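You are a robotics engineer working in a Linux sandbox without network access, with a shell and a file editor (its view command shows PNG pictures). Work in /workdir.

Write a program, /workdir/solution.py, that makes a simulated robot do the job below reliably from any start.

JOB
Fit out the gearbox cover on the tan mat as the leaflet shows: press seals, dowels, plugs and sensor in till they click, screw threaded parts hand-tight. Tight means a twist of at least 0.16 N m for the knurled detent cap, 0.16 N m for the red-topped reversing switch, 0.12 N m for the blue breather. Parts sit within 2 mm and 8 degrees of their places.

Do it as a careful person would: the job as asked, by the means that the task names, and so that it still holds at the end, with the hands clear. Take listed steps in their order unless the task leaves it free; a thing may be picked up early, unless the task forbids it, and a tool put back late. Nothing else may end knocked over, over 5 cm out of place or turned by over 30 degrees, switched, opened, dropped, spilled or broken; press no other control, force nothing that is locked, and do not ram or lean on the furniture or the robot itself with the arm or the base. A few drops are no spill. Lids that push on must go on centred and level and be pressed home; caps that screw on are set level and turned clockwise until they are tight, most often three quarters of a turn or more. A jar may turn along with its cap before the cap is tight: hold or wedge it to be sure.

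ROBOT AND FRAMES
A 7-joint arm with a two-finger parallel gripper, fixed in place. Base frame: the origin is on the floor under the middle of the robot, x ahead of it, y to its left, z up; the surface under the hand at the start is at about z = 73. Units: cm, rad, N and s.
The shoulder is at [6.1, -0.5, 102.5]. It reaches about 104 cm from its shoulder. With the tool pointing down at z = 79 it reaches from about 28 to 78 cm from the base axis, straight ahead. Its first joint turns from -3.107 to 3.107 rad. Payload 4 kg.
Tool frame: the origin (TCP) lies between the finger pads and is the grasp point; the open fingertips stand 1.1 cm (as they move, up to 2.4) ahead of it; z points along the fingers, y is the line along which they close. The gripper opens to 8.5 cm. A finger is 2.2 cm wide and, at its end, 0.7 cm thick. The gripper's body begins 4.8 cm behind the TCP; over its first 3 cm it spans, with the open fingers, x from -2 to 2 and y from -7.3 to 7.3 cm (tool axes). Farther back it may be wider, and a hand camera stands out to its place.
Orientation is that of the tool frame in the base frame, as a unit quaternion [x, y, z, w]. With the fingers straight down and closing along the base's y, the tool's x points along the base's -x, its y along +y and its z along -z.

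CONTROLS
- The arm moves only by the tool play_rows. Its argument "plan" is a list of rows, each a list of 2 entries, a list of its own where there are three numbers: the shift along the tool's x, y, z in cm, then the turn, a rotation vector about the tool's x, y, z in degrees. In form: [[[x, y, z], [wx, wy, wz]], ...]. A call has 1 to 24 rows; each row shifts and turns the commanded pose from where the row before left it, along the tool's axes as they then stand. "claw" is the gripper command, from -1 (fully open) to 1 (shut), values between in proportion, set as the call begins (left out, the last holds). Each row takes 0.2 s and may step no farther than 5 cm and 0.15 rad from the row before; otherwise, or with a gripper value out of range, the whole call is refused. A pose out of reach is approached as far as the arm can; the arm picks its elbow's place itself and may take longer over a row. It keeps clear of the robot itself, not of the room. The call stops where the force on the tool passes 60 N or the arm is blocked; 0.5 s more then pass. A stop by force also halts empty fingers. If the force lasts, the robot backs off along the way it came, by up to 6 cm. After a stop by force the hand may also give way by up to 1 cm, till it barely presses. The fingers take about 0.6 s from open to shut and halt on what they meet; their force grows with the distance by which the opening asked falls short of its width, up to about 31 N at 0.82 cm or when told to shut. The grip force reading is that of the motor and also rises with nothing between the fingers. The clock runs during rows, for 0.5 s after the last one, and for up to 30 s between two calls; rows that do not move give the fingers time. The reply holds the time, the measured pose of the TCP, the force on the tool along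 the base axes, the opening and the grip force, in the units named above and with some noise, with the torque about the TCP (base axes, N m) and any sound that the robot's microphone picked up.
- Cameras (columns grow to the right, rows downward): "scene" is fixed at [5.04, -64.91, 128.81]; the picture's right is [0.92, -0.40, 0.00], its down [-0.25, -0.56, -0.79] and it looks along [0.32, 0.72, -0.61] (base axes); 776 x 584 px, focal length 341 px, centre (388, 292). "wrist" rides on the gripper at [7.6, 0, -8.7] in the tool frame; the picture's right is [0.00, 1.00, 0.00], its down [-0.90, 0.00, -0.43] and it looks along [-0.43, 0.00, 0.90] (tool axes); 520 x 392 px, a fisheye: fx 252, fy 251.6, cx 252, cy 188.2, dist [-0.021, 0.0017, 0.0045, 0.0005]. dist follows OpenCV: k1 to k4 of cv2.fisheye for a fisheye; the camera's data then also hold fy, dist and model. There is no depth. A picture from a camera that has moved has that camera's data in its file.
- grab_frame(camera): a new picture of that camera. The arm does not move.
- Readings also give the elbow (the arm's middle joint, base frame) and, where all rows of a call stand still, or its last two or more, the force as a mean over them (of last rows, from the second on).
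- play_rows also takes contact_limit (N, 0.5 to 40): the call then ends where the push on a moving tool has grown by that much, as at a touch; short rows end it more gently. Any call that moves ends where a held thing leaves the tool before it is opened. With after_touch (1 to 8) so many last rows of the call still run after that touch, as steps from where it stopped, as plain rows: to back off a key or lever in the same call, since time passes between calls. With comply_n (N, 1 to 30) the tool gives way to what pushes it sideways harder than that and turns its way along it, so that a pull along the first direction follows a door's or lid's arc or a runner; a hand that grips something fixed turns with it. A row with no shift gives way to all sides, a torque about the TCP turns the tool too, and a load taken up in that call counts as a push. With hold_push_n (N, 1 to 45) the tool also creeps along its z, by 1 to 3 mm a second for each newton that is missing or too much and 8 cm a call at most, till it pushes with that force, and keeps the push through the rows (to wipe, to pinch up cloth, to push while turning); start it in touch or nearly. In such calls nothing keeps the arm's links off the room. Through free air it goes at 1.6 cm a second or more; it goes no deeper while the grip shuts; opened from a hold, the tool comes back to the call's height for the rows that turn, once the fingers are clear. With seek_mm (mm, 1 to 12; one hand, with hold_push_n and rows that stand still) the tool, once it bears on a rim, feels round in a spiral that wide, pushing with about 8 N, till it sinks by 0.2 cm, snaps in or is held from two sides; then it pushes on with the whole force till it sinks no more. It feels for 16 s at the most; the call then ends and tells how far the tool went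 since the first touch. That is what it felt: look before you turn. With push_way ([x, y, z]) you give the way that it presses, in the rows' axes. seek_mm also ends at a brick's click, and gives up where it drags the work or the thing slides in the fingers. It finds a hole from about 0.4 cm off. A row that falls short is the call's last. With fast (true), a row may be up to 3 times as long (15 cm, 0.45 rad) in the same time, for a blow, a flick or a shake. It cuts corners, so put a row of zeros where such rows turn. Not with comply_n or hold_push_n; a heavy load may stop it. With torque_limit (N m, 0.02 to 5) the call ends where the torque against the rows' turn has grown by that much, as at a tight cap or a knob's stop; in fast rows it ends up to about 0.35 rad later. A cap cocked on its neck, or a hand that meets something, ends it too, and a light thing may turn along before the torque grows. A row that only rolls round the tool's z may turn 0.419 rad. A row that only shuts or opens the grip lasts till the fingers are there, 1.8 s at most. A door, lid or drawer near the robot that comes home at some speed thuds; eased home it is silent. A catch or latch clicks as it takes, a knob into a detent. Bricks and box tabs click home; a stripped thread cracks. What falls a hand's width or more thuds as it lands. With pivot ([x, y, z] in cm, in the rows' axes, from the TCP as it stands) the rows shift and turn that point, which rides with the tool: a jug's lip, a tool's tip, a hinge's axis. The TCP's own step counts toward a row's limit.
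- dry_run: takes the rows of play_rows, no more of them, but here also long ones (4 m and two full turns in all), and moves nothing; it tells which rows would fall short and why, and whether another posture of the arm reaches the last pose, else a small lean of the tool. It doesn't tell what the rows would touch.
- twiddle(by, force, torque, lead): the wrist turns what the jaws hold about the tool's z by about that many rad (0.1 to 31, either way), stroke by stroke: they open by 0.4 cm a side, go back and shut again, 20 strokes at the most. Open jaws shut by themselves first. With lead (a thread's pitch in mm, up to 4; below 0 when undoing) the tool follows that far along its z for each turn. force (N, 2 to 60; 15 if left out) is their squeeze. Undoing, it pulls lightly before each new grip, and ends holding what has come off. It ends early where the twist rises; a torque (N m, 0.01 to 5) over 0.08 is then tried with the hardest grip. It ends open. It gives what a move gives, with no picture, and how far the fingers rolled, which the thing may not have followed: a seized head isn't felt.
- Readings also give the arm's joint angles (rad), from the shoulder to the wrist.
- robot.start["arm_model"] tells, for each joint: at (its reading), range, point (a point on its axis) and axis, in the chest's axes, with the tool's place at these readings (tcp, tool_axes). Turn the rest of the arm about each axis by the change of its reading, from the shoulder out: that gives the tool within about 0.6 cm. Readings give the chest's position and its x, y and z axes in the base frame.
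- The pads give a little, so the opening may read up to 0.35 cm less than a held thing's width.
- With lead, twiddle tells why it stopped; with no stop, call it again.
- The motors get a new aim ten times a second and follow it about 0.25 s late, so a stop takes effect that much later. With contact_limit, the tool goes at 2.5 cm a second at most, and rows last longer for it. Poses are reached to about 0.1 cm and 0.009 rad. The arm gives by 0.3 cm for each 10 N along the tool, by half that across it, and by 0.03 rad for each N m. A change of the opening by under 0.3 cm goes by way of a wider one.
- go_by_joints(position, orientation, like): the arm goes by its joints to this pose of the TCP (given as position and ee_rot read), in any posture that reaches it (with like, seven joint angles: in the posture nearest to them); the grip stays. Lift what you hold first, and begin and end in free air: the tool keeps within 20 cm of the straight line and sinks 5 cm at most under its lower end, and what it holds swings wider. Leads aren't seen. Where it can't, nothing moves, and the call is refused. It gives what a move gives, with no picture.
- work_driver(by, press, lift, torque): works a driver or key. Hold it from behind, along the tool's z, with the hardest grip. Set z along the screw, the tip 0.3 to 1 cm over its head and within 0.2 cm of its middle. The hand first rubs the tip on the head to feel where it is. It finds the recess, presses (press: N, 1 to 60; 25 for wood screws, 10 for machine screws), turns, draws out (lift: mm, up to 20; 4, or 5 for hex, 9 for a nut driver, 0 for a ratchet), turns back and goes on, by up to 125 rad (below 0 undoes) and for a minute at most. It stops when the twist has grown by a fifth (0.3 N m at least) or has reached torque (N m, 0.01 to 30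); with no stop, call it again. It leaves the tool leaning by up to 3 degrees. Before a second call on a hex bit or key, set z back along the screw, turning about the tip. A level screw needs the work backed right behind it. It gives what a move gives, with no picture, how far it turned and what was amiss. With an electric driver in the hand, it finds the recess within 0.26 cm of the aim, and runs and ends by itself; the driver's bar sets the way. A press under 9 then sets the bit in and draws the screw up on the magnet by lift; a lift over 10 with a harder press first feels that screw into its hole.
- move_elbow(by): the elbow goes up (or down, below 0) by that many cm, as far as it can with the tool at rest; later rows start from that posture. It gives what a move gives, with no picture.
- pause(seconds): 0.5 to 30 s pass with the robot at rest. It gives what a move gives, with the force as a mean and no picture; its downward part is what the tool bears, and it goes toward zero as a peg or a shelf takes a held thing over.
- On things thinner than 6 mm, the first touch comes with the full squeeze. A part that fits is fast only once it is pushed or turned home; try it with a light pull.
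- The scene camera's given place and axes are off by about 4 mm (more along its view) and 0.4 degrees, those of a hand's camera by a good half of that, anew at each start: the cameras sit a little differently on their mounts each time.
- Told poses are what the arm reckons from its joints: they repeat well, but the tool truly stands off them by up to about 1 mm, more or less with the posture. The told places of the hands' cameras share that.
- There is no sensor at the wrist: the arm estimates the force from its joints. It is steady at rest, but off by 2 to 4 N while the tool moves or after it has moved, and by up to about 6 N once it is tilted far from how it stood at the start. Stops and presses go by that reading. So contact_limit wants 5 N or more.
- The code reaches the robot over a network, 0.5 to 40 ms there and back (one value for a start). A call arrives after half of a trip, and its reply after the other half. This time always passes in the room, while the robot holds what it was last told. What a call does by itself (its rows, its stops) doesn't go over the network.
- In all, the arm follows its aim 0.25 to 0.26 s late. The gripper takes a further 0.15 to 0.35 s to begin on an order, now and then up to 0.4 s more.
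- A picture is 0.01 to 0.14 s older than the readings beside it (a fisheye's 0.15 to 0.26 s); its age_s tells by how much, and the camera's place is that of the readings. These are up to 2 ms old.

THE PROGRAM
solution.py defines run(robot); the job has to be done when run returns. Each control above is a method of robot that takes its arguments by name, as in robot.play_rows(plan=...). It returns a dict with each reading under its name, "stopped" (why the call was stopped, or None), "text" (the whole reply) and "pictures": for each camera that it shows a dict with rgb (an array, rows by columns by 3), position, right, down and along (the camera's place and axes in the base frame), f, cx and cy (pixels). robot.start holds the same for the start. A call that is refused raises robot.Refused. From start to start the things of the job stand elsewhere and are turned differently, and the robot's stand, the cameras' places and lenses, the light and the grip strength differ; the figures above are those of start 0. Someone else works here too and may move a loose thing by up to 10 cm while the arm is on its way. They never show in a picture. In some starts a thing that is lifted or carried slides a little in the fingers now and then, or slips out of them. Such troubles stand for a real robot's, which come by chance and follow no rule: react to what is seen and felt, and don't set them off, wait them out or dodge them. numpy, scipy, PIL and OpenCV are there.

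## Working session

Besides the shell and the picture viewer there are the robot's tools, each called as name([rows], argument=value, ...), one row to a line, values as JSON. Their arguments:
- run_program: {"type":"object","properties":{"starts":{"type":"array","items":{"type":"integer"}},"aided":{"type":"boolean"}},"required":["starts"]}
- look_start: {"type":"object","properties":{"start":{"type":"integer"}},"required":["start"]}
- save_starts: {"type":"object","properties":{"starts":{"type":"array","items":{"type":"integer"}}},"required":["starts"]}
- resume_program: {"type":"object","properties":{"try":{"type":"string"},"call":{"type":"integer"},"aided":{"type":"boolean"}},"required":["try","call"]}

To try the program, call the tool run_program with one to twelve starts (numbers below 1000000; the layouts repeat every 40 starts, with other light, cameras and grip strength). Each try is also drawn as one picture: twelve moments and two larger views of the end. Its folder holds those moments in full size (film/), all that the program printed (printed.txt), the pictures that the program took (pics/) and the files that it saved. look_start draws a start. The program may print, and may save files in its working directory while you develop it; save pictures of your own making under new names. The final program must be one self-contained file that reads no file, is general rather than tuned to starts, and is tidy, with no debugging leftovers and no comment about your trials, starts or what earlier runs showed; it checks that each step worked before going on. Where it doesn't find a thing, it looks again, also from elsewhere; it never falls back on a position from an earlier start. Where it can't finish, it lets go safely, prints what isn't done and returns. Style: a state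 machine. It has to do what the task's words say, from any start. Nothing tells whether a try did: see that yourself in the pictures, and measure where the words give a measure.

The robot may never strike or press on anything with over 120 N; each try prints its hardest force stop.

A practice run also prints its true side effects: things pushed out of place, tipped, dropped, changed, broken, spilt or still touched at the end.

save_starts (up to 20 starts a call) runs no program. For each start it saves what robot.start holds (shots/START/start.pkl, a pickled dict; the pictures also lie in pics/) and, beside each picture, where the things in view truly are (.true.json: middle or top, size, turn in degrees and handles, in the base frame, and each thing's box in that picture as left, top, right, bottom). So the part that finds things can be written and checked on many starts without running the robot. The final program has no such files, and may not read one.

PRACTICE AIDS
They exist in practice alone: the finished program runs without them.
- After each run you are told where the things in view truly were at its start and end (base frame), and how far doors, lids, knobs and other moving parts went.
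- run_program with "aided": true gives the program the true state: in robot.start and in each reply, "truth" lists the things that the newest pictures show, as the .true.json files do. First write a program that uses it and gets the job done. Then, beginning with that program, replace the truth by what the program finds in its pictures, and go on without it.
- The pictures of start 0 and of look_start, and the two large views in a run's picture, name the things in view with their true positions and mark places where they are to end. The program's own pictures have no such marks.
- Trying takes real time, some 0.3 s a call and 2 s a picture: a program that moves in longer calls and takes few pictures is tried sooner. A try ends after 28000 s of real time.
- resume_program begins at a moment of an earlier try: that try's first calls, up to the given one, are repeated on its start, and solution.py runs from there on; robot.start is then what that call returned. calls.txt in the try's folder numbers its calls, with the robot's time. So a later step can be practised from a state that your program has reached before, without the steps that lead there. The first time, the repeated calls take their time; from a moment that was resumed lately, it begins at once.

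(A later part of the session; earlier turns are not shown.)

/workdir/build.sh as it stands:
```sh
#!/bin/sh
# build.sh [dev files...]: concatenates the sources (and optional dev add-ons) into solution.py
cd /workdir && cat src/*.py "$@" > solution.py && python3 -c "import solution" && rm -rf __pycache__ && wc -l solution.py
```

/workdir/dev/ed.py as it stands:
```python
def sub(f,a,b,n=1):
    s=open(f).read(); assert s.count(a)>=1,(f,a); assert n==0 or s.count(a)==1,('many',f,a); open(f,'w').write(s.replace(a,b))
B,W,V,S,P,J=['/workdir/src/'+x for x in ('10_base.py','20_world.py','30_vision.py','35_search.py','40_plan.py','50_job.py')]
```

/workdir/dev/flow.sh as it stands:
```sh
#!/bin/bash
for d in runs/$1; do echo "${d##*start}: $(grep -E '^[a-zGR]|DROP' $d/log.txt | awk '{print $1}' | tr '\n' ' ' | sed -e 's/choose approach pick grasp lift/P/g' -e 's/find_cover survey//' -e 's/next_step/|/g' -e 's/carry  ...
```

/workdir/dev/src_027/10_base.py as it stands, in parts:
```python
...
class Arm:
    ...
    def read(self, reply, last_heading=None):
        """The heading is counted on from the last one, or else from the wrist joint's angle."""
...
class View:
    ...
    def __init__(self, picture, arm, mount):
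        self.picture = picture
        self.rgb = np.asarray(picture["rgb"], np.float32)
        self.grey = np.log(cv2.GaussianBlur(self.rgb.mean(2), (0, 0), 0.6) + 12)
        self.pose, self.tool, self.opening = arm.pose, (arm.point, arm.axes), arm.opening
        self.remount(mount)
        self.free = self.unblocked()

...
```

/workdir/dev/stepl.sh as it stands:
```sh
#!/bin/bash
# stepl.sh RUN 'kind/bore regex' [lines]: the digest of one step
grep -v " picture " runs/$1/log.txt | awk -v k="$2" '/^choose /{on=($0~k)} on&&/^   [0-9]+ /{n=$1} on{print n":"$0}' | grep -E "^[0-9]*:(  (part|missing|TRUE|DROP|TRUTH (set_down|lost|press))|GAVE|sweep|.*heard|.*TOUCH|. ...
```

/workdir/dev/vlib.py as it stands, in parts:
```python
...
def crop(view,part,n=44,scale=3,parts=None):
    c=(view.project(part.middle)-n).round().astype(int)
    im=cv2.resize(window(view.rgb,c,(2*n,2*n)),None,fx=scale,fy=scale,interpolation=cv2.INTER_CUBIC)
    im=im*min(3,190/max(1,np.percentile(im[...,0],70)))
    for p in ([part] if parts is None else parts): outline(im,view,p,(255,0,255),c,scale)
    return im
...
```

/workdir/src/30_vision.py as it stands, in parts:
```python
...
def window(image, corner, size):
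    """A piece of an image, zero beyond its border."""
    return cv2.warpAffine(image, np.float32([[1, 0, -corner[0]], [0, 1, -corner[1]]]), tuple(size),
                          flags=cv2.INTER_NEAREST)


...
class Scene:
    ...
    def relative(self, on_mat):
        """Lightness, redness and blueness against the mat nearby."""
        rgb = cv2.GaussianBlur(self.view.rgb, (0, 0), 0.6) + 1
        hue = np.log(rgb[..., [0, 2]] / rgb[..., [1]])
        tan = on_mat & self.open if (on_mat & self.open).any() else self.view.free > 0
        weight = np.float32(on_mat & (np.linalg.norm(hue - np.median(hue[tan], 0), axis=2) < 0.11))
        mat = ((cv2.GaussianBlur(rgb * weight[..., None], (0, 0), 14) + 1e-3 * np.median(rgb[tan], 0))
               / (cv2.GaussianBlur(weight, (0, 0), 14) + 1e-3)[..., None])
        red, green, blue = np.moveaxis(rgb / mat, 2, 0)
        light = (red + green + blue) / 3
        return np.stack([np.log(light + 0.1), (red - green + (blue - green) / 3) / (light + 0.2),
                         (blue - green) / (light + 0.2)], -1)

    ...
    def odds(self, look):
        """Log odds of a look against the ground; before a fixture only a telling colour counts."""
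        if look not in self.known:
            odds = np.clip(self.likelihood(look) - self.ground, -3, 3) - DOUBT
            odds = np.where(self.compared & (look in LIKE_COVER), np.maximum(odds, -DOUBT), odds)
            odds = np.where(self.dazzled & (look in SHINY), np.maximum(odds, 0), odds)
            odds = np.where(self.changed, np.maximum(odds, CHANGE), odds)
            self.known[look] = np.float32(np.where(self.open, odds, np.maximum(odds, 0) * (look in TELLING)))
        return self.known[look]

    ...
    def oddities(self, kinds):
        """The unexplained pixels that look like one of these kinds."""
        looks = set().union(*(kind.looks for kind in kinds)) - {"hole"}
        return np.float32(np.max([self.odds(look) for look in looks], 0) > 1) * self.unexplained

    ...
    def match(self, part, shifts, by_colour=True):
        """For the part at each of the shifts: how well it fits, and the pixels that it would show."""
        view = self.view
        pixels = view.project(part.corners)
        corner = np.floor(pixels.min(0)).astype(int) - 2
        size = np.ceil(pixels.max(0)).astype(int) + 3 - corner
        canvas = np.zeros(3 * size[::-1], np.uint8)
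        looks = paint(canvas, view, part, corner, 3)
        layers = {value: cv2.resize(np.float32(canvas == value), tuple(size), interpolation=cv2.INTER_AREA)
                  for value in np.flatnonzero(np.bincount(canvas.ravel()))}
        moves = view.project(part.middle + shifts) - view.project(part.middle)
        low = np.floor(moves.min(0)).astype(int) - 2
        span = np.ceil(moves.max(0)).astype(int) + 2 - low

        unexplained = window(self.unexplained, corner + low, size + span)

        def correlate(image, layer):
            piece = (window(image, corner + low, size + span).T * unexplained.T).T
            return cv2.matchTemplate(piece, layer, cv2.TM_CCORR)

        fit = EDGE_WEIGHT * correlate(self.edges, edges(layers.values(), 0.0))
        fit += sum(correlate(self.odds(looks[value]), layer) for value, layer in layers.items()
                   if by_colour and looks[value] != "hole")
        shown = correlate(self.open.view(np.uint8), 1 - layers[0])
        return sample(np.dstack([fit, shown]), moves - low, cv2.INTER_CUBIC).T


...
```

run_program(starts=[280,281,282,283,284,285,286,287,288,289,290,293])

```text
start 280: the simulator could not run this start; take another

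start 281: the simulator could not run this start; take another

start 282: the simulator could not run this start; take another

start 283: the simulator could not run this start; take another

start 284: the simulator could not run this start; take another

start 285: the simulator could not run this start; take another

start 286: the simulator could not run this start; take another

start 287: the program ran to its end; ended at 1108 s after 434 calls; force stops 0; side effects: none; picture: runs/028_start287/film.png
truly, at the start (base frame, cm): large ball bearing middle [49.8, 46.2, 73.8], turned -124.0 degrees; small ball bearing middle [79.7, -0.6, 73.7], turned -54.0 degrees; detent plunger middle [89.8, 6.4, 74.9], turned -18.0 degrees; green detent spring middle [47.2, 6.1, 74.3], turned 52.0 degrees; large oil seal middle [40.1, 41.2, 73.6], turned 90.0 degrees; small oil seal middle [75.7, -7.2, 73.6], turned 161.0 degrees; hollow dowel middle [59.1, 7.4, 74.1], turned -107.0 degrees; hollow dowel middle [88.0, 9.9, 74.1], turned 15.0 degrees; yellow port plug middle [54.9, 51.0, 73.8], turned -74.0 degrees; yellow port plug middle [58.7, -3.2, 73.8], turned -97.0 degrees; yellow port plug middle [53.1, 8.5, 73.8], turned 54.0 degrees; knurled detent cap middle [31.0, 37.5, 74.3], turned -86.0 degrees; black speed sensor middle [69.2, -17.2, 75.2], turned 78.0 degrees; red-topped reversing switch middle [66.8, -8.0, 74.6], turned -54.0 degrees; blue breather middle [63.5, 1.3, 74.7], turned -155.0 degrees
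truly, at the end (base frame, cm): large ball bearing middle [55.6, 25.6, 77.0], turned -143.0 degrees; small ball bearing middle [62.9, 22.8, 76.9], turned -4.0 degrees; large oil seal middle [55.6, 25.6, 77.5], turned 65.0 degrees; small oil seal middle [62.9, 22.8, 77.5], turned 174.0 degrees; hollow dowel middle [48.6, 24.1, 77.3], turned -114.0 degrees; hollow dowel middle [74.8, 14.3, 77.3], turned -17.0 degrees; yellow port plug middle [56.7, 16.8, 77.3], turned 153.0 degrees; yellow port plug middle [52.5, 19.9, 77.3], turned -57.0 degrees; yellow port plug middle [61.8, 28.1, 77.3], turned 101.0 degrees; knurled detent cap middle [68.5, 19.5, 79.2], turned -112.0 degrees; black speed sensor middle [62.4, 14.8, 78.6], turned -45.0 degrees; red-topped reversing switch middle [65.9, 7.6, 78.4], turned -108.0 degrees; blue breather middle [69.4, 13.1, 78.8], turned 175.0 degrees; gearbox cover leaflet middle [76.4, 34.5, 86.3], turned -48.0 degrees
All parts are fitted.

start 288: the simulator could not run this start; take another

start 289: the simulator could not run this start; take another

start 290: the simulator could not run this start; take another

start 293: the simulator could not run this start; take another
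```

```bash
cd /workdir; free -g | head -2; df -h /workdir /tmp | tail -2; du -sh runs; ls -d runs/028_*; pgrep -af ev_inspect | head -3; echo; diff <(cut -c1-100 /tmp/insp_old.txt) <(cut -c1-100 /tmp/insp_new.txt); for d in runs/028_*; do echo $d $(ls $d | tr '\n' ' ') $(wc -l < $d/log.txt 2>/dev/null); done
```

```text
               total        used        free      shared  buff/cache   available
Mem:               3           0           3           0           0           3
/dev/vda        252G   19G   63G  23% /
/dev/vda        252G   19G   63G  23% /
17G	runs
runs/028_start280
runs/028_start281
runs/028_start282
runs/028_start283
runs/028_start284
runs/028_start285
runs/028_start286
runs/028_start287
runs/028_start288
runs/028_start289
runs/028_start290
runs/028_start293

1,2c1,2
< 442 cases 2.9s each; wrong:
< 28 18/104@362 lue breather z74.8 true 127 got 90 err 0.2 q 1.5
---
> 442 cases 2.6s each; wrong:
> 31 18/104@468 rsing switch z74.4 true 109 got 90 err 0.1 q 1.2
4,5c4,7
< 59 18/98@149 all oil seal z75.3 true 67 got 90 err 0.4 q 1.7
< 94 20/161@685 hollow dowel z74.1 true 64 got 90 err 0.1 q 1.9
---
> 55 18/93@394 rsing switch z74.4 true 109 got 90 err 0.0 q 1.3
> 59 18/98@149 all oil seal z75.3 true 67 got 114 err 0.0 q 1.9
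> 60 18/98@173 all oil seal z75.2 true 62 got 117 err 0.0 q 2.0
> 94 20/161@685 hollow dowel z74.1 true 64 got 40 err 0.1 q 2.0
9d10
< 241 24/184@247 rge oil seal z74.6 true 22 got 0 err 0.1 q 1.7
21c22
< 351 27/186@150 ball bearing z74.7 true 90 got 53 err 0.7 q 1.5
---
> 346 26/273@207 all oil seal z74.2 true 0 got 17 err 0.1 q 1.9
24,25d24
< 357 27/186@559 rsing switch z74.3 true 90 got 0 err 20.0 q 1.5
< 374 27/191@378 d detent cap z74.3 true 180 NONE
28,29d26
< 440 27/279@859 hollow dowel z73.7 true 90 NONE
< 441 27/279@877 hollow dowel z73.7 true 90 NONE
runs/028_start280 log.txt pics printed.txt solution.py 26
runs/028_start281 log.txt pics printed.txt solution.py 26
runs/028_start282 log.txt pics printed.txt solution.py 26
runs/028_start283 log.txt pics printed.txt solution.py 26
runs/028_start284 log.txt pics printed.txt solution.py 26
runs/028_start285 log.txt pics printed.txt solution.py 26
runs/028_start286 log.txt pics printed.txt solution.py 26
runs/028_start287 calls.txt data.pkl film film.png log.txt pics printed.txt solution.py 647
runs/028_start288 log.txt pics printed.txt solution.py 32
runs/028_start289 log.txt pics printed.txt solution.py 26
runs/028_start290 log.txt pics printed.txt solution.py 26
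runs/028_start293 log.txt pics printed.txt solution.py 26
```

```bash
cd /workdir; for d in runs/028_*; do echo "$(basename $d) sol $(date -r $d/solution.py +%T) firstpic $(date -r $d/pics/$(ls $d/pics | head -1) +%T) lastpic $(date -r $d/pics/$(ls $d/pics | tail -1) +%T) log $(date -r $d/log.txt +%T) printed $(date -r $d/printed.txt +%T)"; done; date -r /tmp/insp_new.txt +%T; ls -l --time-style=+%T runs/028_start287/pics | awk '{print $6,$7}' | grep png | sed -n '10,16p' | tr '\n' ' '; echo; for d in runs/023_start227 runs/023_start230; do ls -l --time-style=+%T $d/pics | awk '{print $6,$7}' | grep png | sed -n '11,15p' | tr '\n' ' '; echo; done; tail -8 runs/028_start288/log.txt | cut -c1-150
```

```text
028_start280 sol 09:02:28 firstpic 00:00:00 lastpic 00:00:00 log 09:03:53 printed 09:02:28
028_start281 sol 09:01:03 firstpic 00:00:00 lastpic 00:00:00 log 09:02:16 printed 09:01:04
028_start282 sol 09:01:42 firstpic 00:00:00 lastpic 00:00:00 log 09:02:59 printed 09:01:43
028_start283 sol 09:01:08 firstpic 00:00:00 lastpic 00:00:00 log 09:02:23 printed 09:01:09
028_start284 sol 09:01:08 firstpic 00:00:00 lastpic 00:00:00 log 09:02:26 printed 09:01:09
028_start285 sol 09:01:43 firstpic 00:00:00 lastpic 00:00:00 log 09:02:58 printed 09:01:43
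028_start286 sol 09:01:08 firstpic 00:00:00 lastpic 00:00:00 log 09:02:27 printed 09:01:08
028_start287 sol 09:02:28 firstpic 00:00:00 lastpic 00:00:00 log 09:32:35 printed 09:32:35
028_start288 sol 09:01:47 firstpic 00:00:00 lastpic 00:00:00 log 09:03:36 printed 09:01:47
028_start289 sol 09:02:26 firstpic 00:00:00 lastpic 00:00:00 log 09:03:47 printed 09:02:26
028_start290 sol 09:02:22 firstpic 00:00:00 lastpic 00:00:00 log 09:03:43 printed 09:02:23
028_start293 sol 09:01:45 firstpic 00:00:00 lastpic 00:00:00 log 09:03:01 printed 09:01:46
09:23:15
00:00:00 023_wrist.png 00:00:00 025_wrist.png 00:00:00 027_wrist.png 00:00:00 030_wrist.png 00:00:00 032_wrist.png 00:00:00 060_wrist.png 00:00:00 084_wrist.png 
00:00:00 024_wrist.png 00:00:00 026_wrist.png 00:00:00 029_wrist.png 00:00:00 032_wrist.png 00:00:00 055_wrist.png 
00:00:00 025_wrist.png 00:00:00 027_wrist.png 00:00:00 030_wrist.png 00:00:00 033_wrist.png 00:00:00 057_wrist.png 
   23 t44 8 {'claw': -1.0} p[43.98, -29.49, 90.77] f[0, -1, 1] w8.52 g0.1 
   24 picture 9
   25 t46 8 {'claw': -1.0} p[24.4, -42.52, 90.88] f[0, 0, 1] w8.52 g0.0 
   26 picture 10
   27 t48 8 {'claw': -1.0} p[11.22, -63.89, 90.85] f[0, -2, -1] w8.52 g0.0 
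   28 picture 11
   29 t50 7 {'claw': -1.0} p[24.51, -79.62, 89.53] f[0, 0, -1] w8.52 g0.1 
   30 picture 12
```

```bash
cd /workdir; export OMP_NUM_THREADS=1; grep -n "\.rgb\|window(" src/*.py | cut -c1-140; cat > /tmp/e.py <<'E'
exec(open('/workdir/dev/ed.py').read())
sub(V,'''    return cv2.warpAffine(image, np.float32([[1, 0, -corner[0]], [0, 1, -corner[1]]]), tuple(size),
                          flags=cv2.INTER_NEAREST)
''','''    piece = np.zeros((*size[::-1], *image.shape[2:]), np.float32)
    (left, top), (right, bottom) = np.clip([corner, corner + size], 0, image.shape[1::-1])
    piece[top - corner[1]:bottom - corner[1], left - corner[0]:right - corner[0]] = image[top:bottom, left:right]
    return piece
''')
sub(V,"self.known[look] = np.float32(np.where(","self.known[look] = np.float16(np.where(")
sub(V,"rgb = cv2.GaussianBlur(self.view.rgb, (0, 0), 0.6) + 1","rgb = cv2.GaussianBlur(np.float32(self.view.rgb), (0, 0), 0.6) + 1")
sub(V,"correlate(self.open.view(np.uint8), 1 - layers[0])","correlate(self.open, 1 - layers[0])")
sub(V,"return np.float32(np.max([self.odds(look) for look in looks], 0) > 1) * self.unexplained","return np.float32(np.any([self.odds(look) > 1 for look in looks], 0)) * self.unexplained")
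sub(B,'''np.asarray(picture["rgb"], np.float32)''','''np.asarray(picture["rgb"])''')
sub(B,"self.rgb.mean(2), (0, 0)","self.rgb.mean(2, np.float32), (0, 0)")
E
python /tmp/e.py; sed -i 's/im=cv2.resize(window(view.rgb,c,(2\*n,2\*n))/im=cv2.resize(window(view.rgb,c,np.array([2*n,2*n]))/' dev/vlib.py; python dev/ev_mem.py; python - <<'E'
exec(open('/workdir/dev/vlib.py').read())
rng=np.random.default_rng(0); im=rng.random((392,520,2)).astype(np.float32); bad=0
for _ in range(3000):
    c=rng.integers(-300,800,2); s=rng.integers(3,260,2)
    ref=cv2.warpAffine(im,np.float32([[1,0,-c[0]],[0,1,-c[1]]]),tuple(s),flags=cv2.INTER_NEAREST)
    try: bad+=not np.array_equal(ref,window(im,c,s))
    except Exception as e: bad+=1; last=(c,s,e)
print('bad',bad)
E
```

```text
src/10_base.py:239:        self.rgb = np.asarray(picture["rgb"], np.float32)
src/10_base.py:240:        self.grey = np.log(cv2.GaussianBlur(self.rgb.mean(2), (0, 0), 0.6) + 12)
src/30_vision.py:78:def window(image, corner, size):
src/30_vision.py:144:        self.colours, self.dazzled = self.relative(on_mat), on_mat & (view.rgb.min(2) > 240)
src/30_vision.py:173:        rgb = cv2.GaussianBlur(self.view.rgb, (0, 0), 0.6) + 1
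src/30_vision.py:232:        unexplained = window(self.unexplained, corner + low, size + span)
src/30_vision.py:235:            piece = (window(image, corner + low, size + span).T * unexplained.T).T
import peak 99 now 101 MB cpu 0.3
views peak 123 now 125 MB cpu 0.4
fit peak 124 now 127 MB cpu 1.3
leaflet (np.float64(11.64864864864865), np.float64(1.1134020618556697), np.float64(-0.05235987755982989)) peak 225 now 185 MB cpu 6.8
scenes peak 225 now 225 MB cpu 8.8
parts 15 60188 peak 274 now 272 MB cpu 30.7
foreign peak 280 now 273 MB cpu 30.8
{'uncovered': ('bool', 0.2), 'usable': ('bool', 0.2), 'open': ('bool', 0.2), 'colours': ('float32', 2.4), 'dazzled': ('bool', 0.2), 'ground': ('float32', 0.8), 'edges': ('float32', 1.6), 'changed': ('bool', 0.2), 'compared': ('bool', 0.2), 'unexplained': ('float32', 0.8), 'rgb': ('uint8', 0.6), 'grey': ('float32', 0.8), 'free': ('float32', 0.8)} 14
bad 0
```

```bash
cd /workdir; ./build.sh dev/trace.py; rm -rf runs/028_start28[0-6] runs/028_start28[89] runs/028_start29? /tmp/insp.pkl /tmp/set.pkl
```

```text
2096 solution.py
```

run_program(starts=[294,295,296,297,298,299,300,301,302,303,304,305])

```text
start 294: the program ran to its end; ended at 1067 s after 455 calls; force stops 0; side effects: none; picture: runs/029_start294/film.png
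truly, at the start (base frame, cm): large ball bearing middle [30.9, 22.8, 73.8], turned 11.0 degrees; small ball bearing middle [60.6, -3.1, 73.7], turned -109.0 degrees; detent plunger middle [53.2, 1.5, 74.9], turned 26.0 degrees; green detent spring middle [62.8, -14.9, 74.3], turned 33.0 degrees; large oil seal middle [32.6, 37.3, 73.6], turned -137.0 degrees; small oil seal middle [74.9, 2.1, 73.6], turned -133.0 degrees; hollow dowel middle [34.4, 12.6, 74.1], turned -139.0 degrees; hollow dowel middle [71.7, -3.9, 74.1], turned -71.0 degrees; yellow port plug middle [41.5, 33.6, 73.8], turned -72.0 degrees; yellow port plug middle [34.8, 50.9, 73.8], turned -84.0 degrees; yellow port plug middle [45.5, 3.5, 73.8], turned 174.0 degrees; knurled detent cap middle [50.0, 51.0, 74.3], turned -126.0 degrees; black speed sensor middle [87.3, 14.1, 75.2], turned 145.0 degrees; red-topped reversing switch middle [65.7, -9.6, 74.6], turned 157.0 degrees; blue breather middle [39.4, 10.1, 74.7], turned 39.0 degrees; planet gear middle [21.6, 48.4, 74.2], turned 42.0 degrees
truly, at the end (base frame, cm): large ball bearing middle [48.5, 25.6, 77.0], turned -4.0 degrees; small ball bearing middle [55.9, 22.8, 76.9], turned -115.0 degrees; large oil seal middle [48.5, 25.6, 77.5], turned -160.0 degrees; small oil seal middle [55.9, 22.8, 77.5], turned -93.0 degrees; hollow dowel middle [41.5, 24.1, 77.3], turned -132.0 degrees; hollow dowel middle [67.7, 14.3, 77.3], turned -64.0 degrees; yellow port plug middle [49.6, 16.8, 77.3], turned -128.0 degrees; yellow port plug middle [54.7, 28.1, 77.3], turned -85.0 degrees; yellow port plug middle [45.4, 19.9, 77.3], turned 175.0 degrees; knurled detent cap middle [61.4, 19.5, 79.2], turned 152.0 degrees; black speed sensor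 middle [55.3, 14.8, 78.6], turned -45.0 degrees; red-topped reversing switch middle [58.8, 7.6, 78.4], turned 75.0 degrees; blue breather middle [62.4, 13.1, 78.8], turned 41.0 degrees; gearbox cover leaflet middle [70.5, 34.8, 86.3], turned -46.0 degrees
All parts are fitted.

start 295: the program ran to its end; ended at 934 s after 387 calls; force stops 0; side effects: none; picture: runs/029_start295/film.png
truly, at the start (base frame, cm): large ball bearing middle [32.3, 43.7, 73.8], turned 105.0 degrees; small ball bearing middle [53.7, 3.7, 73.7], turned 109.0 degrees; detent plunger middle [79.8, -3.9, 74.9], turned 20.0 degrees; green detent spring middle [35.7, 38.2, 74.3], turned -39.0 degrees; large oil seal middle [53.2, 56.8, 73.6], turned 126.0 degrees; small oil seal middle [81.9, 6.9, 73.6], turned 99.0 degrees; hollow dowel middle [48.0, 38.8, 74.1], turned -14.0 degrees; hollow dowel middle [59.5, -9.4, 74.1], turned -34.0 degrees; yellow port plug middle [31.0, 30.9, 73.8], turned 37.0 degrees; yellow port plug middle [34.4, 11.2, 73.8], turned -116.0 degrees; yellow port plug middle [28.4, 19.4, 73.8], turned 121.0 degrees; knurled detent cap middle [26.6, 36.6, 74.3], turned -7.0 degrees; black speed sensor middle [72.5, 2.1, 75.2], turned 53.0 degrees; red-topped reversing switch middle [63.6, -6.1, 74.6], turned -175.0 degrees; blue breather middle [41.8, 6.4, 74.7], turned -176.0 degrees
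truly, at the end (base frame, cm): large ball bearing middle [48.5, 25.6, 77.0], turned 62.0 degrees; small ball bearing middle [55.9, 22.8, 76.9], turned 96.0 degrees; large oil seal middle [48.5, 25.6, 77.5], turned 92.0 degrees; small oil seal middle [55.9, 22.8, 77.5], turned 90.0 degrees; hollow dowel middle [67.7, 14.3, 77.3], turned -68.0 degrees; hollow dowel middle [41.5, 24.1, 77.3], turned 10.0 degrees; yellow port plug middle [49.6, 16.8, 77.3], turned -21.0 degrees; yellow port plug middle [54.7, 28.1, 77.3], turned -77.0 degrees; yellow port plug middle [45.4, 19.9, 77.3], turned 107.0 degrees; knurled detent cap middle [61.4, 19.5, 79.2], turned -43.0 degrees; black speed sensor middle [55.3, 14.8, 78.6], turned -45.0 degrees; red-topped reversing switch middle [58.8, 7.6, 78.4], turned -174.0 degrees; blue breather middle [62.4, 13.1, 78.8], turned -166.0 degrees; gearbox cover leaflet middle [71.7, 34.1, 86.3], turned -45.0 degrees
All parts are fitted.

start 296: the program ran to its end; ended at 1581 s after 677 calls; force stops 0; side effects: none; picture: runs/029_start296/film.png
truly, at the start (base frame, cm): large ball bearing middle [34.8, 58.0, 73.8], turned -19.0 degrees; small ball bearing middle [78.7, 15.3, 73.7], turned -30.0 degrees; detent plunger middle [45.8, 12.3, 74.9], turned 105.0 degrees; green detent spring middle [44.7, 17.7, 74.3], turned 97.0 degrees; large oil seal middle [20.5, 51.4, 73.6], turned 39.0 degrees; small oil seal middle [53.6, 5.2, 73.6], turned -24.0 degrees; hollow dowel middle [31.4, 40.9, 74.1], turned 54.0 degrees; hollow dowel middle [32.7, 24.2, 74.1], turned -30.0 degrees; yellow port plug middle [39.0, 22.6, 73.8], turned -82.0 degrees; yellow port plug middle [24.0, 39.2, 73.8], turned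 -171.0 degrees; yellow port plug middle [35.7, 16.9, 73.8], turned 107.0 degrees; knurled detent cap middle [28.4, 33.3, 74.3], turned -136.0 degrees; black speed sensor middle [69.7, 0.1, 75.2], turned -83.0 degrees; red-topped reversing switch middle [70.3, 7.9, 74.6], turned 57.0 degrees; blue breather middle [74.6, 11.7, 74.7], turned -65.0 degrees; gearbox cover leaflet middle [64.0, 46.9, 86.3], turned -43.0 degrees
truly, at the end (base frame, cm): large ball bearing middle [45.0, 36.2, 77.0], turned -42.0 degrees; small ball bearing middle [52.3, 33.4, 76.9], turned -11.0 degrees; detent plunger middle [53.4, 23.7, 78.1], turned 107.0 degrees; green detent spring middle [44.7, 17.7, 74.3], turned 97.0 degrees; large oil seal middle [45.0, 36.2, 77.5], turned 4.0 degrees; small oil seal middle [52.3, 33.4, 77.5], turned -22.0 degrees; hollow dowel middle [64.2, 25.0, 77.3], turned 16.0 degrees; hollow dowel middle [38.0, 34.7, 77.3], turned -28.0 degrees; yellow port plug middle [51.2, 38.7, 77.3], turned -46.0 degrees; yellow port plug middle [46.1, 27.4, 77.4], turned 114.0 degrees; yellow port plug middle [41.9, 30.5, 77.3], turned 118.0 degrees; knurled detent cap middle [28.4, 33.3, 74.3], turned -136.0 degrees; black speed sensor middle [51.8, 25.4, 78.6], turned -45.0 degrees; red-topped reversing switch middle [55.3, 18.2, 78.4], turned -94.0 degrees; blue breather middle [58.8, 23.7, 78.8], turned -46.0 degrees; gearbox cover leaflet middle [64.0, 46.9, 86.3], turned -43.0 degrees
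Not done: detent plunger (detent): it was not found.
Not done: green detent spring (detent): the part below it is not in.
Not done: knurled detent cap (detent): the part below it is not in.

start 297: the program ran to its end; ended at 957 s after 406 calls; force stops 0; side effects: none; picture: runs/029_start297/film.png
truly, at the start (base frame, cm): large ball bearing middle [36.6, 49.4, 73.8], turned 90.0 degrees; small ball bearing middle [74.5, 4.3, 73.7], turned 76.0 degrees; detent plunger middle [41.2, 19.3, 74.9], turned -157.0 degrees; green detent spring middle [38.2, 23.6, 74.3], turned -21.0 degrees; large oil seal middle [39.7, 61.8, 73.6], turned 46.0 degrees; small oil seal middle [66.0, -0.3, 73.6], turned 65.0 degrees; hollow dowel middle [27.8, 39.0, 74.1], turned -97.0 degrees; hollow dowel middle [52.8, 15.6, 74.1], turned -44.0 degrees; yellow port plug middle [39.5, 28.0, 73.8], turned 136.0 degrees; yellow port plug middle [41.0, 39.1, 73.8], turned -164.0 degrees; yellow port plug middle [27.1, 49.0, 73.8], turned 162.0 degrees; knurled detent cap middle [33.5, 41.8, 74.3], turned 159.0 degrees; black speed sensor middle [54.6, 10.0, 75.2], turned -11.0 degrees; red-topped reversing switch middle [50.2, 19.3, 74.6], turned 167.0 degrees; blue breather middle [62.8, 9.6, 74.7], turned 72.0 degrees; bronze planet bush middle [15.6, 50.9, 74.2], turned 170.0 degrees
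truly, at the end (base frame, cm): large ball bearing middle [52.0, 36.2, 77.0], turned 68.0 degrees; small ball bearing middle [59.4, 33.4, 76.9], turned 53.0 degrees; large oil seal middle [52.0, 36.2, 77.5], turned 27.0 degrees; small oil seal middle [59.4, 33.4, 77.5], turned 79.0 degrees; hollow dowel middle [71.2, 25.0, 77.3], turned -135.0 degrees; hollow dowel middle [45.0, 34.7, 77.4], turned -16.0 degrees; yellow port plug middle [58.3, 38.7, 77.3], turned 163.0 degrees; yellow port plug middle [53.2, 27.4, 77.3], turned 75.0 degrees; yellow port plug middle [48.9, 30.5, 77.3], turned 132.0 degrees; knurled detent cap middle [64.9, 30.1, 79.2], turned 135.0 degrees; black speed sensor middle [58.8, 25.5, 78.6], turned -45.0 degrees; red-topped reversing switch middle [62.4, 18.2, 78.4], turned -155.0 degrees; blue breather middle [65.9, 23.8, 78.8], turned 88.0 degrees; gearbox cover leaflet middle [71.7, 45.5, 86.3], turned -45.0 degrees
All parts are fitted.

start 298: the program ran to its end; ended at 1052 s after 461 calls; force stops 0; side effects: none; picture: runs/029_start298/film.png
truly, at the start (base frame, cm): large ball bearing middle [37.9, 53.3, 73.8], turned -41.0 degrees; small ball bearing middle [94.0, 14.0, 73.7], turned -25.0 degrees; detent plunger middle [79.8, -1.5, 74.9], turned -27.0 degrees; green detent spring middle [35.7, 33.8, 74.3], turned -130.0 degrees; large oil seal middle [52.0, 57.7, 73.6], turned -175.0 degrees; small oil seal middle [62.1, 2.5, 73.6], turned -4.0 degrees; hollow dowel middle [47.5, 46.9, 74.1], turned -37.0 degrees; hollow dowel middle [35.6, 24.1, 74.1], turned 20.0 degrees; yellow port plug middle [49.0, 38.6, 73.8], turned 145.0 degrees; yellow port plug middle [32.6, 43.8, 73.8], turned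 107.0 degrees; yellow port plug middle [37.8, 38.9, 73.8], turned 22.0 degrees; knurled detent cap middle [37.4, 28.9, 74.3], turned -80.0 degrees; black speed sensor middle [58.8, 14.5, 75.2], turned -93.0 degrees; red-topped reversing switch middle [76.5, 2.5, 74.6], turned -133.0 degrees; blue breather middle [86.4, 14.2, 74.7], turned 93.0 degrees
truly, at the end (base frame, cm): large ball bearing middle [55.6, 32.6, 77.0], turned -71.0 degrees; small ball bearing middle [62.9, 29.8, 76.9], turned -49.0 degrees; large oil seal middle [55.6, 32.7, 77.5], turned 164.0 degrees; small oil seal middle [62.9, 29.8, 77.5], turned 21.0 degrees; hollow dowel middle [48.6, 31.2, 77.3], turned -43.0 degrees; hollow dowel middle [74.8, 21.4, 77.3], turned 10.0 degrees; yellow port plug middle [56.7, 23.9, 77.3], turned 173.0 degrees; yellow port plug middle [52.5, 27.0, 77.3], turned 79.0 degrees; yellow port plug middle [61.8, 35.2, 77.4], turned 29.0 degrees; knurled detent cap middle [68.5, 26.6, 79.2], turned -93.0 degrees; black speed sensor middle [62.4, 21.9, 78.6], turned -45.0 degrees; red-topped reversing switch middle [65.9, 14.7, 78.4], turned -101.0 degrees; blue breather middle [69.4, 20.2, 78.8], turned 85.0 degrees; gearbox cover leaflet middle [77.2, 40.1, 86.3], turned -43.0 degrees
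All parts are fitted.

start 299: the program ran to its end; ended at 986 s after 419 calls; force stops 0; side effects: none; picture: runs/029_start299/film.png
truly, at the start (base frame, cm): large ball bearing middle [56.9, 55.3, 73.8], turned -80.0 degrees; small ball bearing middle [96.7, 9.6, 73.7], turned -5.0 degrees; detent plunger middle [50.2, 20.7, 74.9], turned -143.0 degrees; green detent spring middle [56.0, 41.6, 74.3], turned -122.0 degrees; large oil seal middle [39.1, 37.2, 73.6], turned 118.0 degrees; small oil seal middle [72.9, -7.3, 73.6], turned 120.0 degrees; hollow dowel middle [48.0, 13.1, 74.1], turned 114.0 degrees; hollow dowel middle [80.8, 1.8, 74.1], turned 39.0 degrees; yellow port plug middle [46.7, 23.6, 73.8], turned -128.0 degrees; yellow port plug middle [53.8, 46.3, 73.8], turned -47.0 degrees; yellow port plug middle [59.1, 3.7, 73.8], turned 4.0 degrees; knurled detent cap middle [48.5, 35.1, 74.3], turned -23.0 degrees; black speed sensor middle [62.7, 10.1, 75.2], turned -31.0 degrees; red-topped reversing switch middle [65.0, -2.5, 74.6], turned -175.0 degrees; blue breather middle [75.2, 8.4, 74.1], turned -104.0 degrees; bronze planet bush middle [22.6, 43.8, 74.2], turned 170.0 degrees
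truly, at the end (base frame, cm): large ball bearing middle [59.2, 29.1, 77.0], turned -114.0 degrees; small ball bearing middle [66.5, 26.3, 76.9], turned -4.0 degrees; large oil seal middle [59.1, 29.1, 77.5], turned 100.0 degrees; small oil seal middle [66.5, 26.3, 77.5], turned 136.0 degrees; hollow dowel middle [52.1, 27.6, 77.3], turned 131.0 degrees; hollow dowel middle [78.3, 17.9, 77.3], turned 48.0 degrees; yellow port plug middle [60.2, 20.4, 77.3], turned -167.0 degrees; yellow port plug middle [56.0, 23.5, 77.3], turned -66.0 degrees; yellow port plug middle [65.3, 31.7, 77.3], turned 57.0 degrees; knurled detent cap middle [72.0, 23.0, 79.2], turned -44.0 degrees; black speed sensor middle [65.9, 18.4, 78.6], turned -44.0 degrees; red-topped reversing switch middle [69.4, 11.2, 78.4], turned -162.0 degrees; blue breather middle [73.0, 16.7, 78.8], turned 178.0 degrees; gearbox cover leaflet middle [81.3, 37.4, 86.3], turned -47.0 degrees
All parts are fitted.

start 300: the program ran to its end; ended at 934 s after 397 calls; force stops 0; side effects: none; picture: runs/029_start300/film.png
truly, at the start (base frame, cm): large ball bearing middle [29.7, 34.0, 73.8], turned -134.0 degrees; small ball bearing middle [56.2, 6.9, 73.7], turned 73.0 degrees; detent plunger middle [33.6, 21.7, 74.9], turned -78.0 degrees; green detent spring middle [61.7, -1.2, 74.3], turned 165.0 degrees; large oil seal middle [42.2, 61.3, 73.6], turned 46.0 degrees; small oil seal middle [68.7, -0.9, 73.6], turned -47.0 degrees; hollow dowel middle [47.0, 53.4, 74.1], turned -120.0 degrees; hollow dowel middle [63.2, 9.6, 74.1], turned -179.0 degrees; yellow port plug middle [24.0, 42.1, 73.8], turned 97.0 degrees; yellow port plug middle [42.2, 48.0, 73.8], turned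 44.0 degrees; yellow port plug middle [43.5, 16.4, 73.8], turned 30.0 degrees; knurled detent cap middle [18.8, 38.2, 74.3], turned 34.0 degrees; black speed sensor middle [72.5, 4.3, 75.2], turned 115.0 degrees; red-topped reversing switch middle [83.3, 15.8, 74.6], turned 102.0 degrees; blue breather middle [51.2, 11.1, 74.7], turned -49.0 degrees; gearbox cover leaflet middle [71.4, 39.9, 86.3], turned -45.0 degrees
truly, at the end (base frame, cm): large ball bearing middle [48.5, 32.7, 77.0], turned -153.0 degrees; small ball bearing middle [55.9, 29.8, 76.9], turned 96.0 degrees; large oil seal middle [48.5, 32.7, 77.5], turned 27.0 degrees; small oil seal middle [55.9, 29.8, 77.5], turned -61.0 degrees; hollow dowel middle [41.5, 31.2, 77.3], turned -112.0 degrees; hollow dowel middle [67.7, 21.4, 77.3], turned -125.0 degrees; yellow port plug middle [49.6, 23.9, 77.3], turned 37.0 degrees; yellow port plug middle [45.4, 27.0, 77.3], turned 26.0 degrees; yellow port plug middle [54.7, 35.2, 77.3], turned 72.0 degrees; knurled detent cap middle [61.4, 26.6, 79.2], turned -9.0 degrees; black speed sensor middle [55.3, 21.9, 78.6], turned -45.0 degrees; red-topped reversing switch middle [58.8, 14.7, 78.4], turned 24.0 degrees; blue breather middle [62.4, 20.2, 78.8], turned -35.0 degrees; gearbox cover leaflet middle [71.4, 39.9, 86.3], turned -45.0 degrees
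All parts are fitted.

start 301: the program ran to its end; ended at 2681 s after 1139 calls; force stops 0; side effects: none; picture: runs/029_start301/film.png
truly, at the start (base frame, cm): large ball bearing middle [40.6, 49.2, 73.8], turned -58.0 degrees; small ball bearing middle [52.6, -15.3, 73.7], turned 54.0 degrees; detent plunger middle [46.5, 3.3, 74.9], turned -1.0 degrees; green detent spring middle [51.5, 36.9, 74.3], turned 37.0 degrees; large oil seal middle [68.4, 45.5, 73.6], turned -130.0 degrees; small oil seal middle [41.0, 20.9, 73.6], turned -44.0 degrees; hollow dowel middle [63.9, 38.5, 74.1], turned -128.0 degrees; hollow dowel middle [40.9, -4.1, 74.1], turned 83.0 degrees; yellow port plug middle [39.5, 29.6, 73.8], turned 163.0 degrees; yellow port plug middle [40.4, 37.3, 73.8], turned -117.0 degrees; yellow port plug middle [51.3, 50.4, 73.8], turned 147.0 degrees; knurled detent cap middle [56.5, 37.2, 74.3], turned -108.0 degrees; black speed sensor middle [70.2, -14.2, 75.2], turned 80.0 degrees; red-topped reversing switch middle [42.3, 9.5, 74.6], turned 54.0 degrees; blue breather middle [36.4, 9.5, 74.7], turned 163.0 degrees; gearbox cover leaflet middle [78.6, 18.5, 86.3], turned -90.0 degrees
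truly, at the end (base frame, cm): large ball bearing middle [57.4, 23.8, 77.0], turned -89.0 degrees; small ball bearing middle [60.6, 16.6, 76.9], turned 90.0 degrees; large oil seal middle [57.4, 23.8, 77.5], turned -144.0 degrees; small oil seal middle [51.9, 17.0, 77.0], turned -101.0 degrees; hollow dowel middle [51.4, 27.7, 77.4], turned -132.0 degrees; yellow port plug middle [63.6, 21.2, 77.3], turned 143.0 degrees; yellow port plug middle [51.2, 22.0, 77.3], turned -141.0 degrees; yellow port plug middle [45.7, 29.1, 73.8], turned -125.0 degrees; knurled detent cap middle [62.2, 10.4, 79.2], turned -128.0 degrees; black speed sensor middle [54.6, 11.4, 78.6], turned -90.0 degrees; red-topped reversing switch middle [52.0, 3.8, 78.4], turned 72.0 degrees; blue breather middle [58.4, 5.2, 78.8], turned 158.0 degrees; gearbox cover leaflet middle [78.6, 18.5, 86.3], turned -90.0 degrees; bronze planet bush middle [42.0, 60.0, 74.2], turned 125.0 degrees; planet gear middle [54.5, 59.0, 74.2], turned -3.0 degrees
Not done: small oil seal (small): it was not found.
Not done: yellow port plug (port 3): it took too many tries.

start 302: the program ran to its end; ended at 1133 s after 470 calls; force stops 0; side effects: none; picture: runs/029_start302/film.png
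truly, at the start (base frame, cm): large ball bearing middle [36.4, 26.1, 73.8], turned -121.0 degrees; small ball bearing middle [70.0, -5.1, 73.7], turned -125.0 degrees; detent plunger middle [46.6, 17.2, 74.9], turned -61.0 degrees; green detent spring middle [42.3, 15.4, 74.3], turned -98.0 degrees; large oil seal middle [28.0, 38.3, 73.6], turned -7.0 degrees; small oil seal middle [61.2, -1.7, 73.6], turned -100.0 degrees; hollow dowel middle [50.9, 42.5, 74.1], turned -123.0 degrees; hollow dowel middle [69.4, 11.2, 74.1], turned -156.0 degrees; yellow port plug middle [46.8, 7.5, 73.8], turned -32.0 degrees; yellow port plug middle [27.8, 27.3, 73.8], turned 112.0 degrees; yellow port plug middle [42.0, 47.7, 73.8], turned -167.0 degrees; knurled detent cap middle [38.8, 42.7, 74.3], turned 122.0 degrees; black speed sensor middle [91.7, 13.3, 75.2], turned 83.0 degrees; red-topped reversing switch middle [65.5, -9.8, 74.6], turned 77.0 degrees; blue breather middle [53.3, 6.5, 74.7], turned 88.0 degrees; gearbox cover leaflet middle [74.5, 38.6, 86.3], turned -45.0 degrees
truly, at the end (base frame, cm): large ball bearing middle [52.0, 29.2, 77.0], turned -132.0 degrees; small ball bearing middle [59.4, 26.3, 76.9], turned -113.0 degrees; large oil seal middle [52.0, 29.1, 77.5], turned -32.0 degrees; small oil seal middle [59.4, 26.3, 77.5], turned -90.0 degrees; hollow dowel middle [45.1, 27.7, 77.3], turned -131.0 degrees; hollow dowel middle [71.2, 17.9, 77.3], turned -88.0 degrees; yellow port plug middle [58.3, 31.7, 77.3], turned 19.0 degrees; yellow port plug middle [48.9, 23.5, 77.3], turned 88.0 degrees; yellow port plug middle [53.2, 20.4, 77.3], turned 135.0 degrees; knurled detent cap middle [64.9, 23.0, 79.2], turned 98.0 degrees; black speed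 sensor middle [58.8, 18.4, 78.6], turned -45.0 degrees; red-topped reversing switch middle [62.4, 11.2, 78.4], turned 138.0 degrees; blue breather middle [65.9, 16.7, 78.8], turned 105.0 degrees; gearbox cover leaflet middle [74.5, 38.6, 86.3], turned -45.0 degrees
All parts are fitted.

start 303: the program ran to its end; ended at 930 s after 402 calls; force stops 0; side effects: none; picture: runs/029_start303/film.png
truly, at the start (base frame, cm): large ball bearing middle [51.0, 67.3, 73.8], turned 43.0 degrees; small ball bearing middle [35.3, 32.5, 73.7], turned 129.0 degrees; detent plunger middle [44.5, 29.5, 74.9], turned 101.0 degrees; green detent spring middle [58.5, 12.7, 74.3], turned -103.0 degrees; large oil seal middle [41.9, 50.7, 73.6], turned -168.0 degrees; small oil seal middle [72.3, 9.3, 73.6], turned 0.0 degrees; hollow dowel middle [45.5, 23.7, 74.1], turned 114.0 degrees; hollow dowel middle [51.3, 22.1, 74.1], turned -144.0 degrees; yellow port plug middle [35.1, 42.8, 73.8], turned -154.0 degrees; yellow port plug middle [24.9, 41.1, 73.8], turned 67.0 degrees; yellow port plug middle [16.8, 45.3, 73.8], turned 163.0 degrees; knurled detent cap middle [33.6, 54.5, 74.3], turned -169.0 degrees; black speed sensor middle [79.4, 14.1, 75.2], turned 125.0 degrees; red-topped reversing switch middle [51.1, 15.6, 74.6], turned 20.0 degrees; blue breather middle [83.5, 22.2, 74.7], turned 66.0 degrees
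truly, at the end (base frame, cm): large ball bearing middle [48.5, 39.7, 77.0], turned 74.0 degrees; small ball bearing middle [55.8, 36.9, 76.9], turned 111.0 degrees; large oil seal middle [48.5, 39.7, 77.5], turned -177.0 degrees; small oil seal middle [55.9, 36.9, 77.5], turned -7.0 degrees; hollow dowel middle [41.5, 38.2, 77.3], turned 128.0 degrees; hollow dowel middle [67.7, 28.5, 77.3], turned -163.0 degrees; yellow port plug middle [49.6, 31.0, 77.3], turned 140.0 degrees; yellow port plug middle [54.7, 42.3, 77.3], turned 73.0 degrees; yellow port plug middle [45.4, 34.1, 77.3], turned 127.0 degrees; knurled detent cap middle [61.4, 33.6, 79.2], turned 167.0 degrees; black speed sensor middle [55.3, 29.0, 78.6], turned -45.0 degrees; red-topped reversing switch middle [58.8, 21.8, 78.4], turned 21.0 degrees; blue breather middle [62.4, 27.3, 78.8], turned 67.0 degrees; gearbox cover leaflet middle [71.6, 47.8, 86.3], turned -45.0 degrees
All parts are fitted.

start 304: the program ran to its end; ended at 1011 s after 435 calls; force stops 0; side effects: none; picture: runs/029_start304/film.png
truly, at the start (base frame, cm): large ball bearing middle [26.5, 28.5, 73.8], turned -21.0 degrees; small ball bearing middle [54.3, -3.5, 73.7], turned 101.0 degrees; detent plunger middle [39.8, 7.6, 74.9], turned 86.0 degrees; green detent spring middle [55.6, 3.8, 74.3], turned 124.0 degrees; large oil seal middle [38.0, 36.2, 73.6], turned -60.0 degrees; small oil seal middle [66.3, -14.8, 73.6], turned -136.0 degrees; hollow dowel middle [40.2, 42.5, 74.1], turned -178.0 degrees; hollow dowel middle [43.5, 12.6, 74.1], turned 87.0 degrees; yellow port plug middle [45.1, 46.4, 73.8], turned -36.0 degrees; yellow port plug middle [33.8, 14.0, 73.8], turned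 -40.0 degrees; yellow port plug middle [35.6, 19.1, 73.8], turned -36.0 degrees; knurled detent cap middle [32.5, 25.4, 74.3], turned -42.0 degrees; black speed sensor middle [79.9, 6.4, 75.2], turned -1.0 degrees; red-topped reversing switch middle [89.6, 15.2, 74.6], turned -15.0 degrees; blue breather middle [79.8, -3.6, 74.7], turned 131.0 degrees; planet gear middle [21.6, 48.4, 74.2], turned 42.0 degrees
truly, at the end (base frame, cm): large ball bearing middle [48.5, 25.6, 77.0], turned -1.0 degrees; small ball bearing middle [55.9, 22.8, 76.9], turned 127.0 degrees; large oil seal middle [48.5, 25.6, 77.5], turned -73.0 degrees; small oil seal middle [55.9, 22.8, 77.5], turned 130.0 degrees; hollow dowel middle [67.7, 14.4, 77.3], turned 145.0 degrees; hollow dowel middle [41.5, 24.1, 77.3], turned 102.0 degrees; yellow port plug middle [49.6, 16.8, 77.4], turned -176.0 degrees; yellow port plug middle [45.4, 19.9, 77.3], turned -40.0 degrees; yellow port plug middle [54.7, 28.1, 77.3], turned -10.0 degrees; knurled detent cap middle [61.4, 19.5, 79.2], turned -56.0 degrees; black speed sensor middle [55.3, 14.8, 78.6], turned -45.0 degrees; red-topped reversing switch middle [58.8, 7.6, 78.4], turned -47.0 degrees; blue breather middle [62.4, 13.1, 78.8], turned 152.0 degrees; gearbox cover leaflet middle [69.7, 34.3, 86.3], turned -45.0 degrees
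All parts are fitted.

start 305: the program ran to its end; ended at 890 s after 379 calls; force stops 0; side effects: none; picture: runs/029_start305/film.png
truly, at the start (base frame, cm): large ball bearing middle [19.7, 47.2, 73.8], turned 47.0 degrees; small ball bearing middle [46.3, 8.0, 73.7], turned 103.0 degrees; detent plunger middle [55.2, 2.7, 74.9], turned 93.0 degrees; green detent spring middle [40.8, 43.9, 74.3], turned -44.0 degrees; large oil seal middle [31.6, 46.7, 73.6], turned 41.0 degrees; small oil seal middle [63.3, -3.8, 73.6], turned 53.0 degrees; hollow dowel middle [24.2, 40.9, 74.1], turned 73.0 degrees; hollow dowel middle [65.8, 4.9, 74.1], turned -169.0 degrees; yellow port plug middle [32.4, 24.2, 73.8], turned -145.0 degrees; yellow port plug middle [18.0, 33.5, 73.8], turned -96.0 degrees; yellow port plug middle [39.3, 14.6, 73.8], turned 48.0 degrees; knurled detent cap middle [36.9, 61.0, 74.3], turned -8.0 degrees; black speed sensor middle [52.9, -2.9, 75.2], turned 148.0 degrees; red-topped reversing switch middle [70.6, 12.0, 74.6], turned 96.0 degrees; blue breather middle [71.3, 4.0, 74.7], turned 127.0 degrees; gearbox cover leaflet middle [64.7, 39.8, 86.3], turned -45.0 degrees
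truly, at the end (base frame, cm): large ball bearing middle [41.5, 32.6, 77.0], turned 15.0 degrees; small ball bearing middle [48.8, 29.8, 76.9], turned 122.0 degrees; large oil seal middle [41.4, 32.7, 77.5], turned 22.0 degrees; small oil seal middle [48.8, 29.8, 77.5], turned -48.0 degrees; hollow dowel middle [60.6, 21.4, 77.3], turned 34.0 degrees; hollow dowel middle [34.5, 31.2, 77.3], turned -122.0 degrees; yellow port plug middle [38.3, 27.0, 77.3], turned -148.0 degrees; yellow port plug middle [42.6, 23.9, 77.3], turned -179.0 degrees; yellow port plug middle [47.7, 35.2, 77.3], turned 79.0 degrees; knurled detent cap middle [54.3, 26.6, 79.2], turned -39.0 degrees; black speed sensor middle [48.2, 21.9, 78.6], turned -44.0 degrees; red-topped reversing switch middle [51.8, 14.7, 78.4], turned 145.0 degrees; blue breather middle [55.3, 20.2, 78.8], turned 153.0 degrees; gearbox cover leaflet middle [64.7, 39.8, 86.3], turned -45.0 degrees
All parts are fitted.
```

```bash
cd /workdir; for s in 296 301; do dev/flow.sh "029_start$s" | cut -c1-700; done; dev/stepl.sh 029_start296 'detent plunger' 200 | grep -vE 'picture|claw.: -1.0' | cut -c1-170 | head -50
```

```text
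296: |.|.|.|.|P carry lost search choose inspect choose approach choose approach choose approach choose approach pick grasp search press search choose inspect search choose inspect search choose inspect choose sweep pick grasp search choose sweep pick grasp search GAVE|GAVE|GAVE|.|P lost search choose inspect P set_down inspect .|.|.|.|.|.|.|finish report 
301: |.|.|:|P carry lost search choose approach pick grasp search P set_down lost search P lost search choose approach pick grasp search recentre press search recentre press search GAVE|.|.|.|.|.|.|.|.|.|.|P C take_out set_down inspect P carry lost search choose inspect P set_down inspect P C take_out set_down inspect P C take_out set_down inspect P C take_out set_down inspect P C take_out set_down inspect P C take_out set_down inspect P C take_out set_down inspect P C take_out set_down inspect P C take_out set_down inspect P C take_out set_down inspect P C take_out set_down inspect P C take_out set_down inspect P C take_out set_down inspect P C take_out set_down inspect P C take_out set_dow
125:  part [45.74 12.15 73.  ] axis [0. 0. 1.] q 2.04 grip cost 0.00 w 0.82 open 2.3 tilt 0
133:   133 t226 3 claw: 1.0 p[45.74, 12.08, 77.98] f[0, 0, -1] w0.84 g22.0 
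135:   135 t230 12  p[57.63, 30.11, 86.1] f[-1, 0, -2] w0.0 g17.2 stopped in row 12: the held thing left the tool
150:  odd [(detent plung, [39.6, 22.2, 75.0], [-0.27, 0.38, 0.88], 362, 295)]
154:  odd [(detent plung, [38.9, 21.8, 75.0], [-0.23, 0.41, 0.88], 123, 107)]
164:  part [39.25 20.78 73.34] axis [-0.24  0.4   0.88] q 1.32 grip cost 4.85 w 0.819929277725663 open 2.3 tilt 0
169:   169 t319 3 claw: 1.0 p[38.69, 21.76, 77.42] f[2, 1, -1] w0.0 g18.1 
217:  missing [detent plunger] odd []
219:   219 t436 3 claw: 1.0 p[57.69, 30.01, 84.68] f[1, 0, -1] w0.0 g17.5 
280:  odd [(detent plung, [39.5, 22.1, 75.0], [-0.09, 0.55, 0.83], 366, 348)]
284:  missing [detent plunger] odd []
308:  odd [(detent plung, [39.4, 22.1, 75.0], [-0.25, 0.48, 0.84], 314, 313)]
312:  missing [detent plunger] odd []
360:  odd [(detent plung, [70.8, -2.2, 74.7], [-0.11, -0.67, -0.74], 447, 441)]
364:  odd []
364:sweep detent plunger/detent sw 60 tilt 0
364:  part [71.35 -1.   73.  ] axis [0. 0. 1.] q 1.26 grip cost 15.38 w 0.82 open 2.3 tilt 9
369:   369 t802 3 claw: 1.0 p[71.89, -1.26, 78.13] f[1, 1, -1] w0.0 g17.8 
395:  odd [(detent plung, [70.3, -0.0, 78.0], [-0.75, 0.29, -0.6], 773, 551)]
395:sweep detent plunger/detent sw -0 tilt 12
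395:  part [71.69 -0.57 79.13] axis [-0.75  0.29 -0.6 ] q 1.40 grip cost 11.19 w 0.8174151736361566 open 2.3 tilt 5
403:   403 t877 3 claw: 1.0 p[69.75, 0.15, 80.3] f[-1, 1, -1] w0.0 g15.8 
451:GAVE UP it was not found
451:  odd []
451:GAVE UP the part below it is not in
451:GAVE UP the part below it is not in
```

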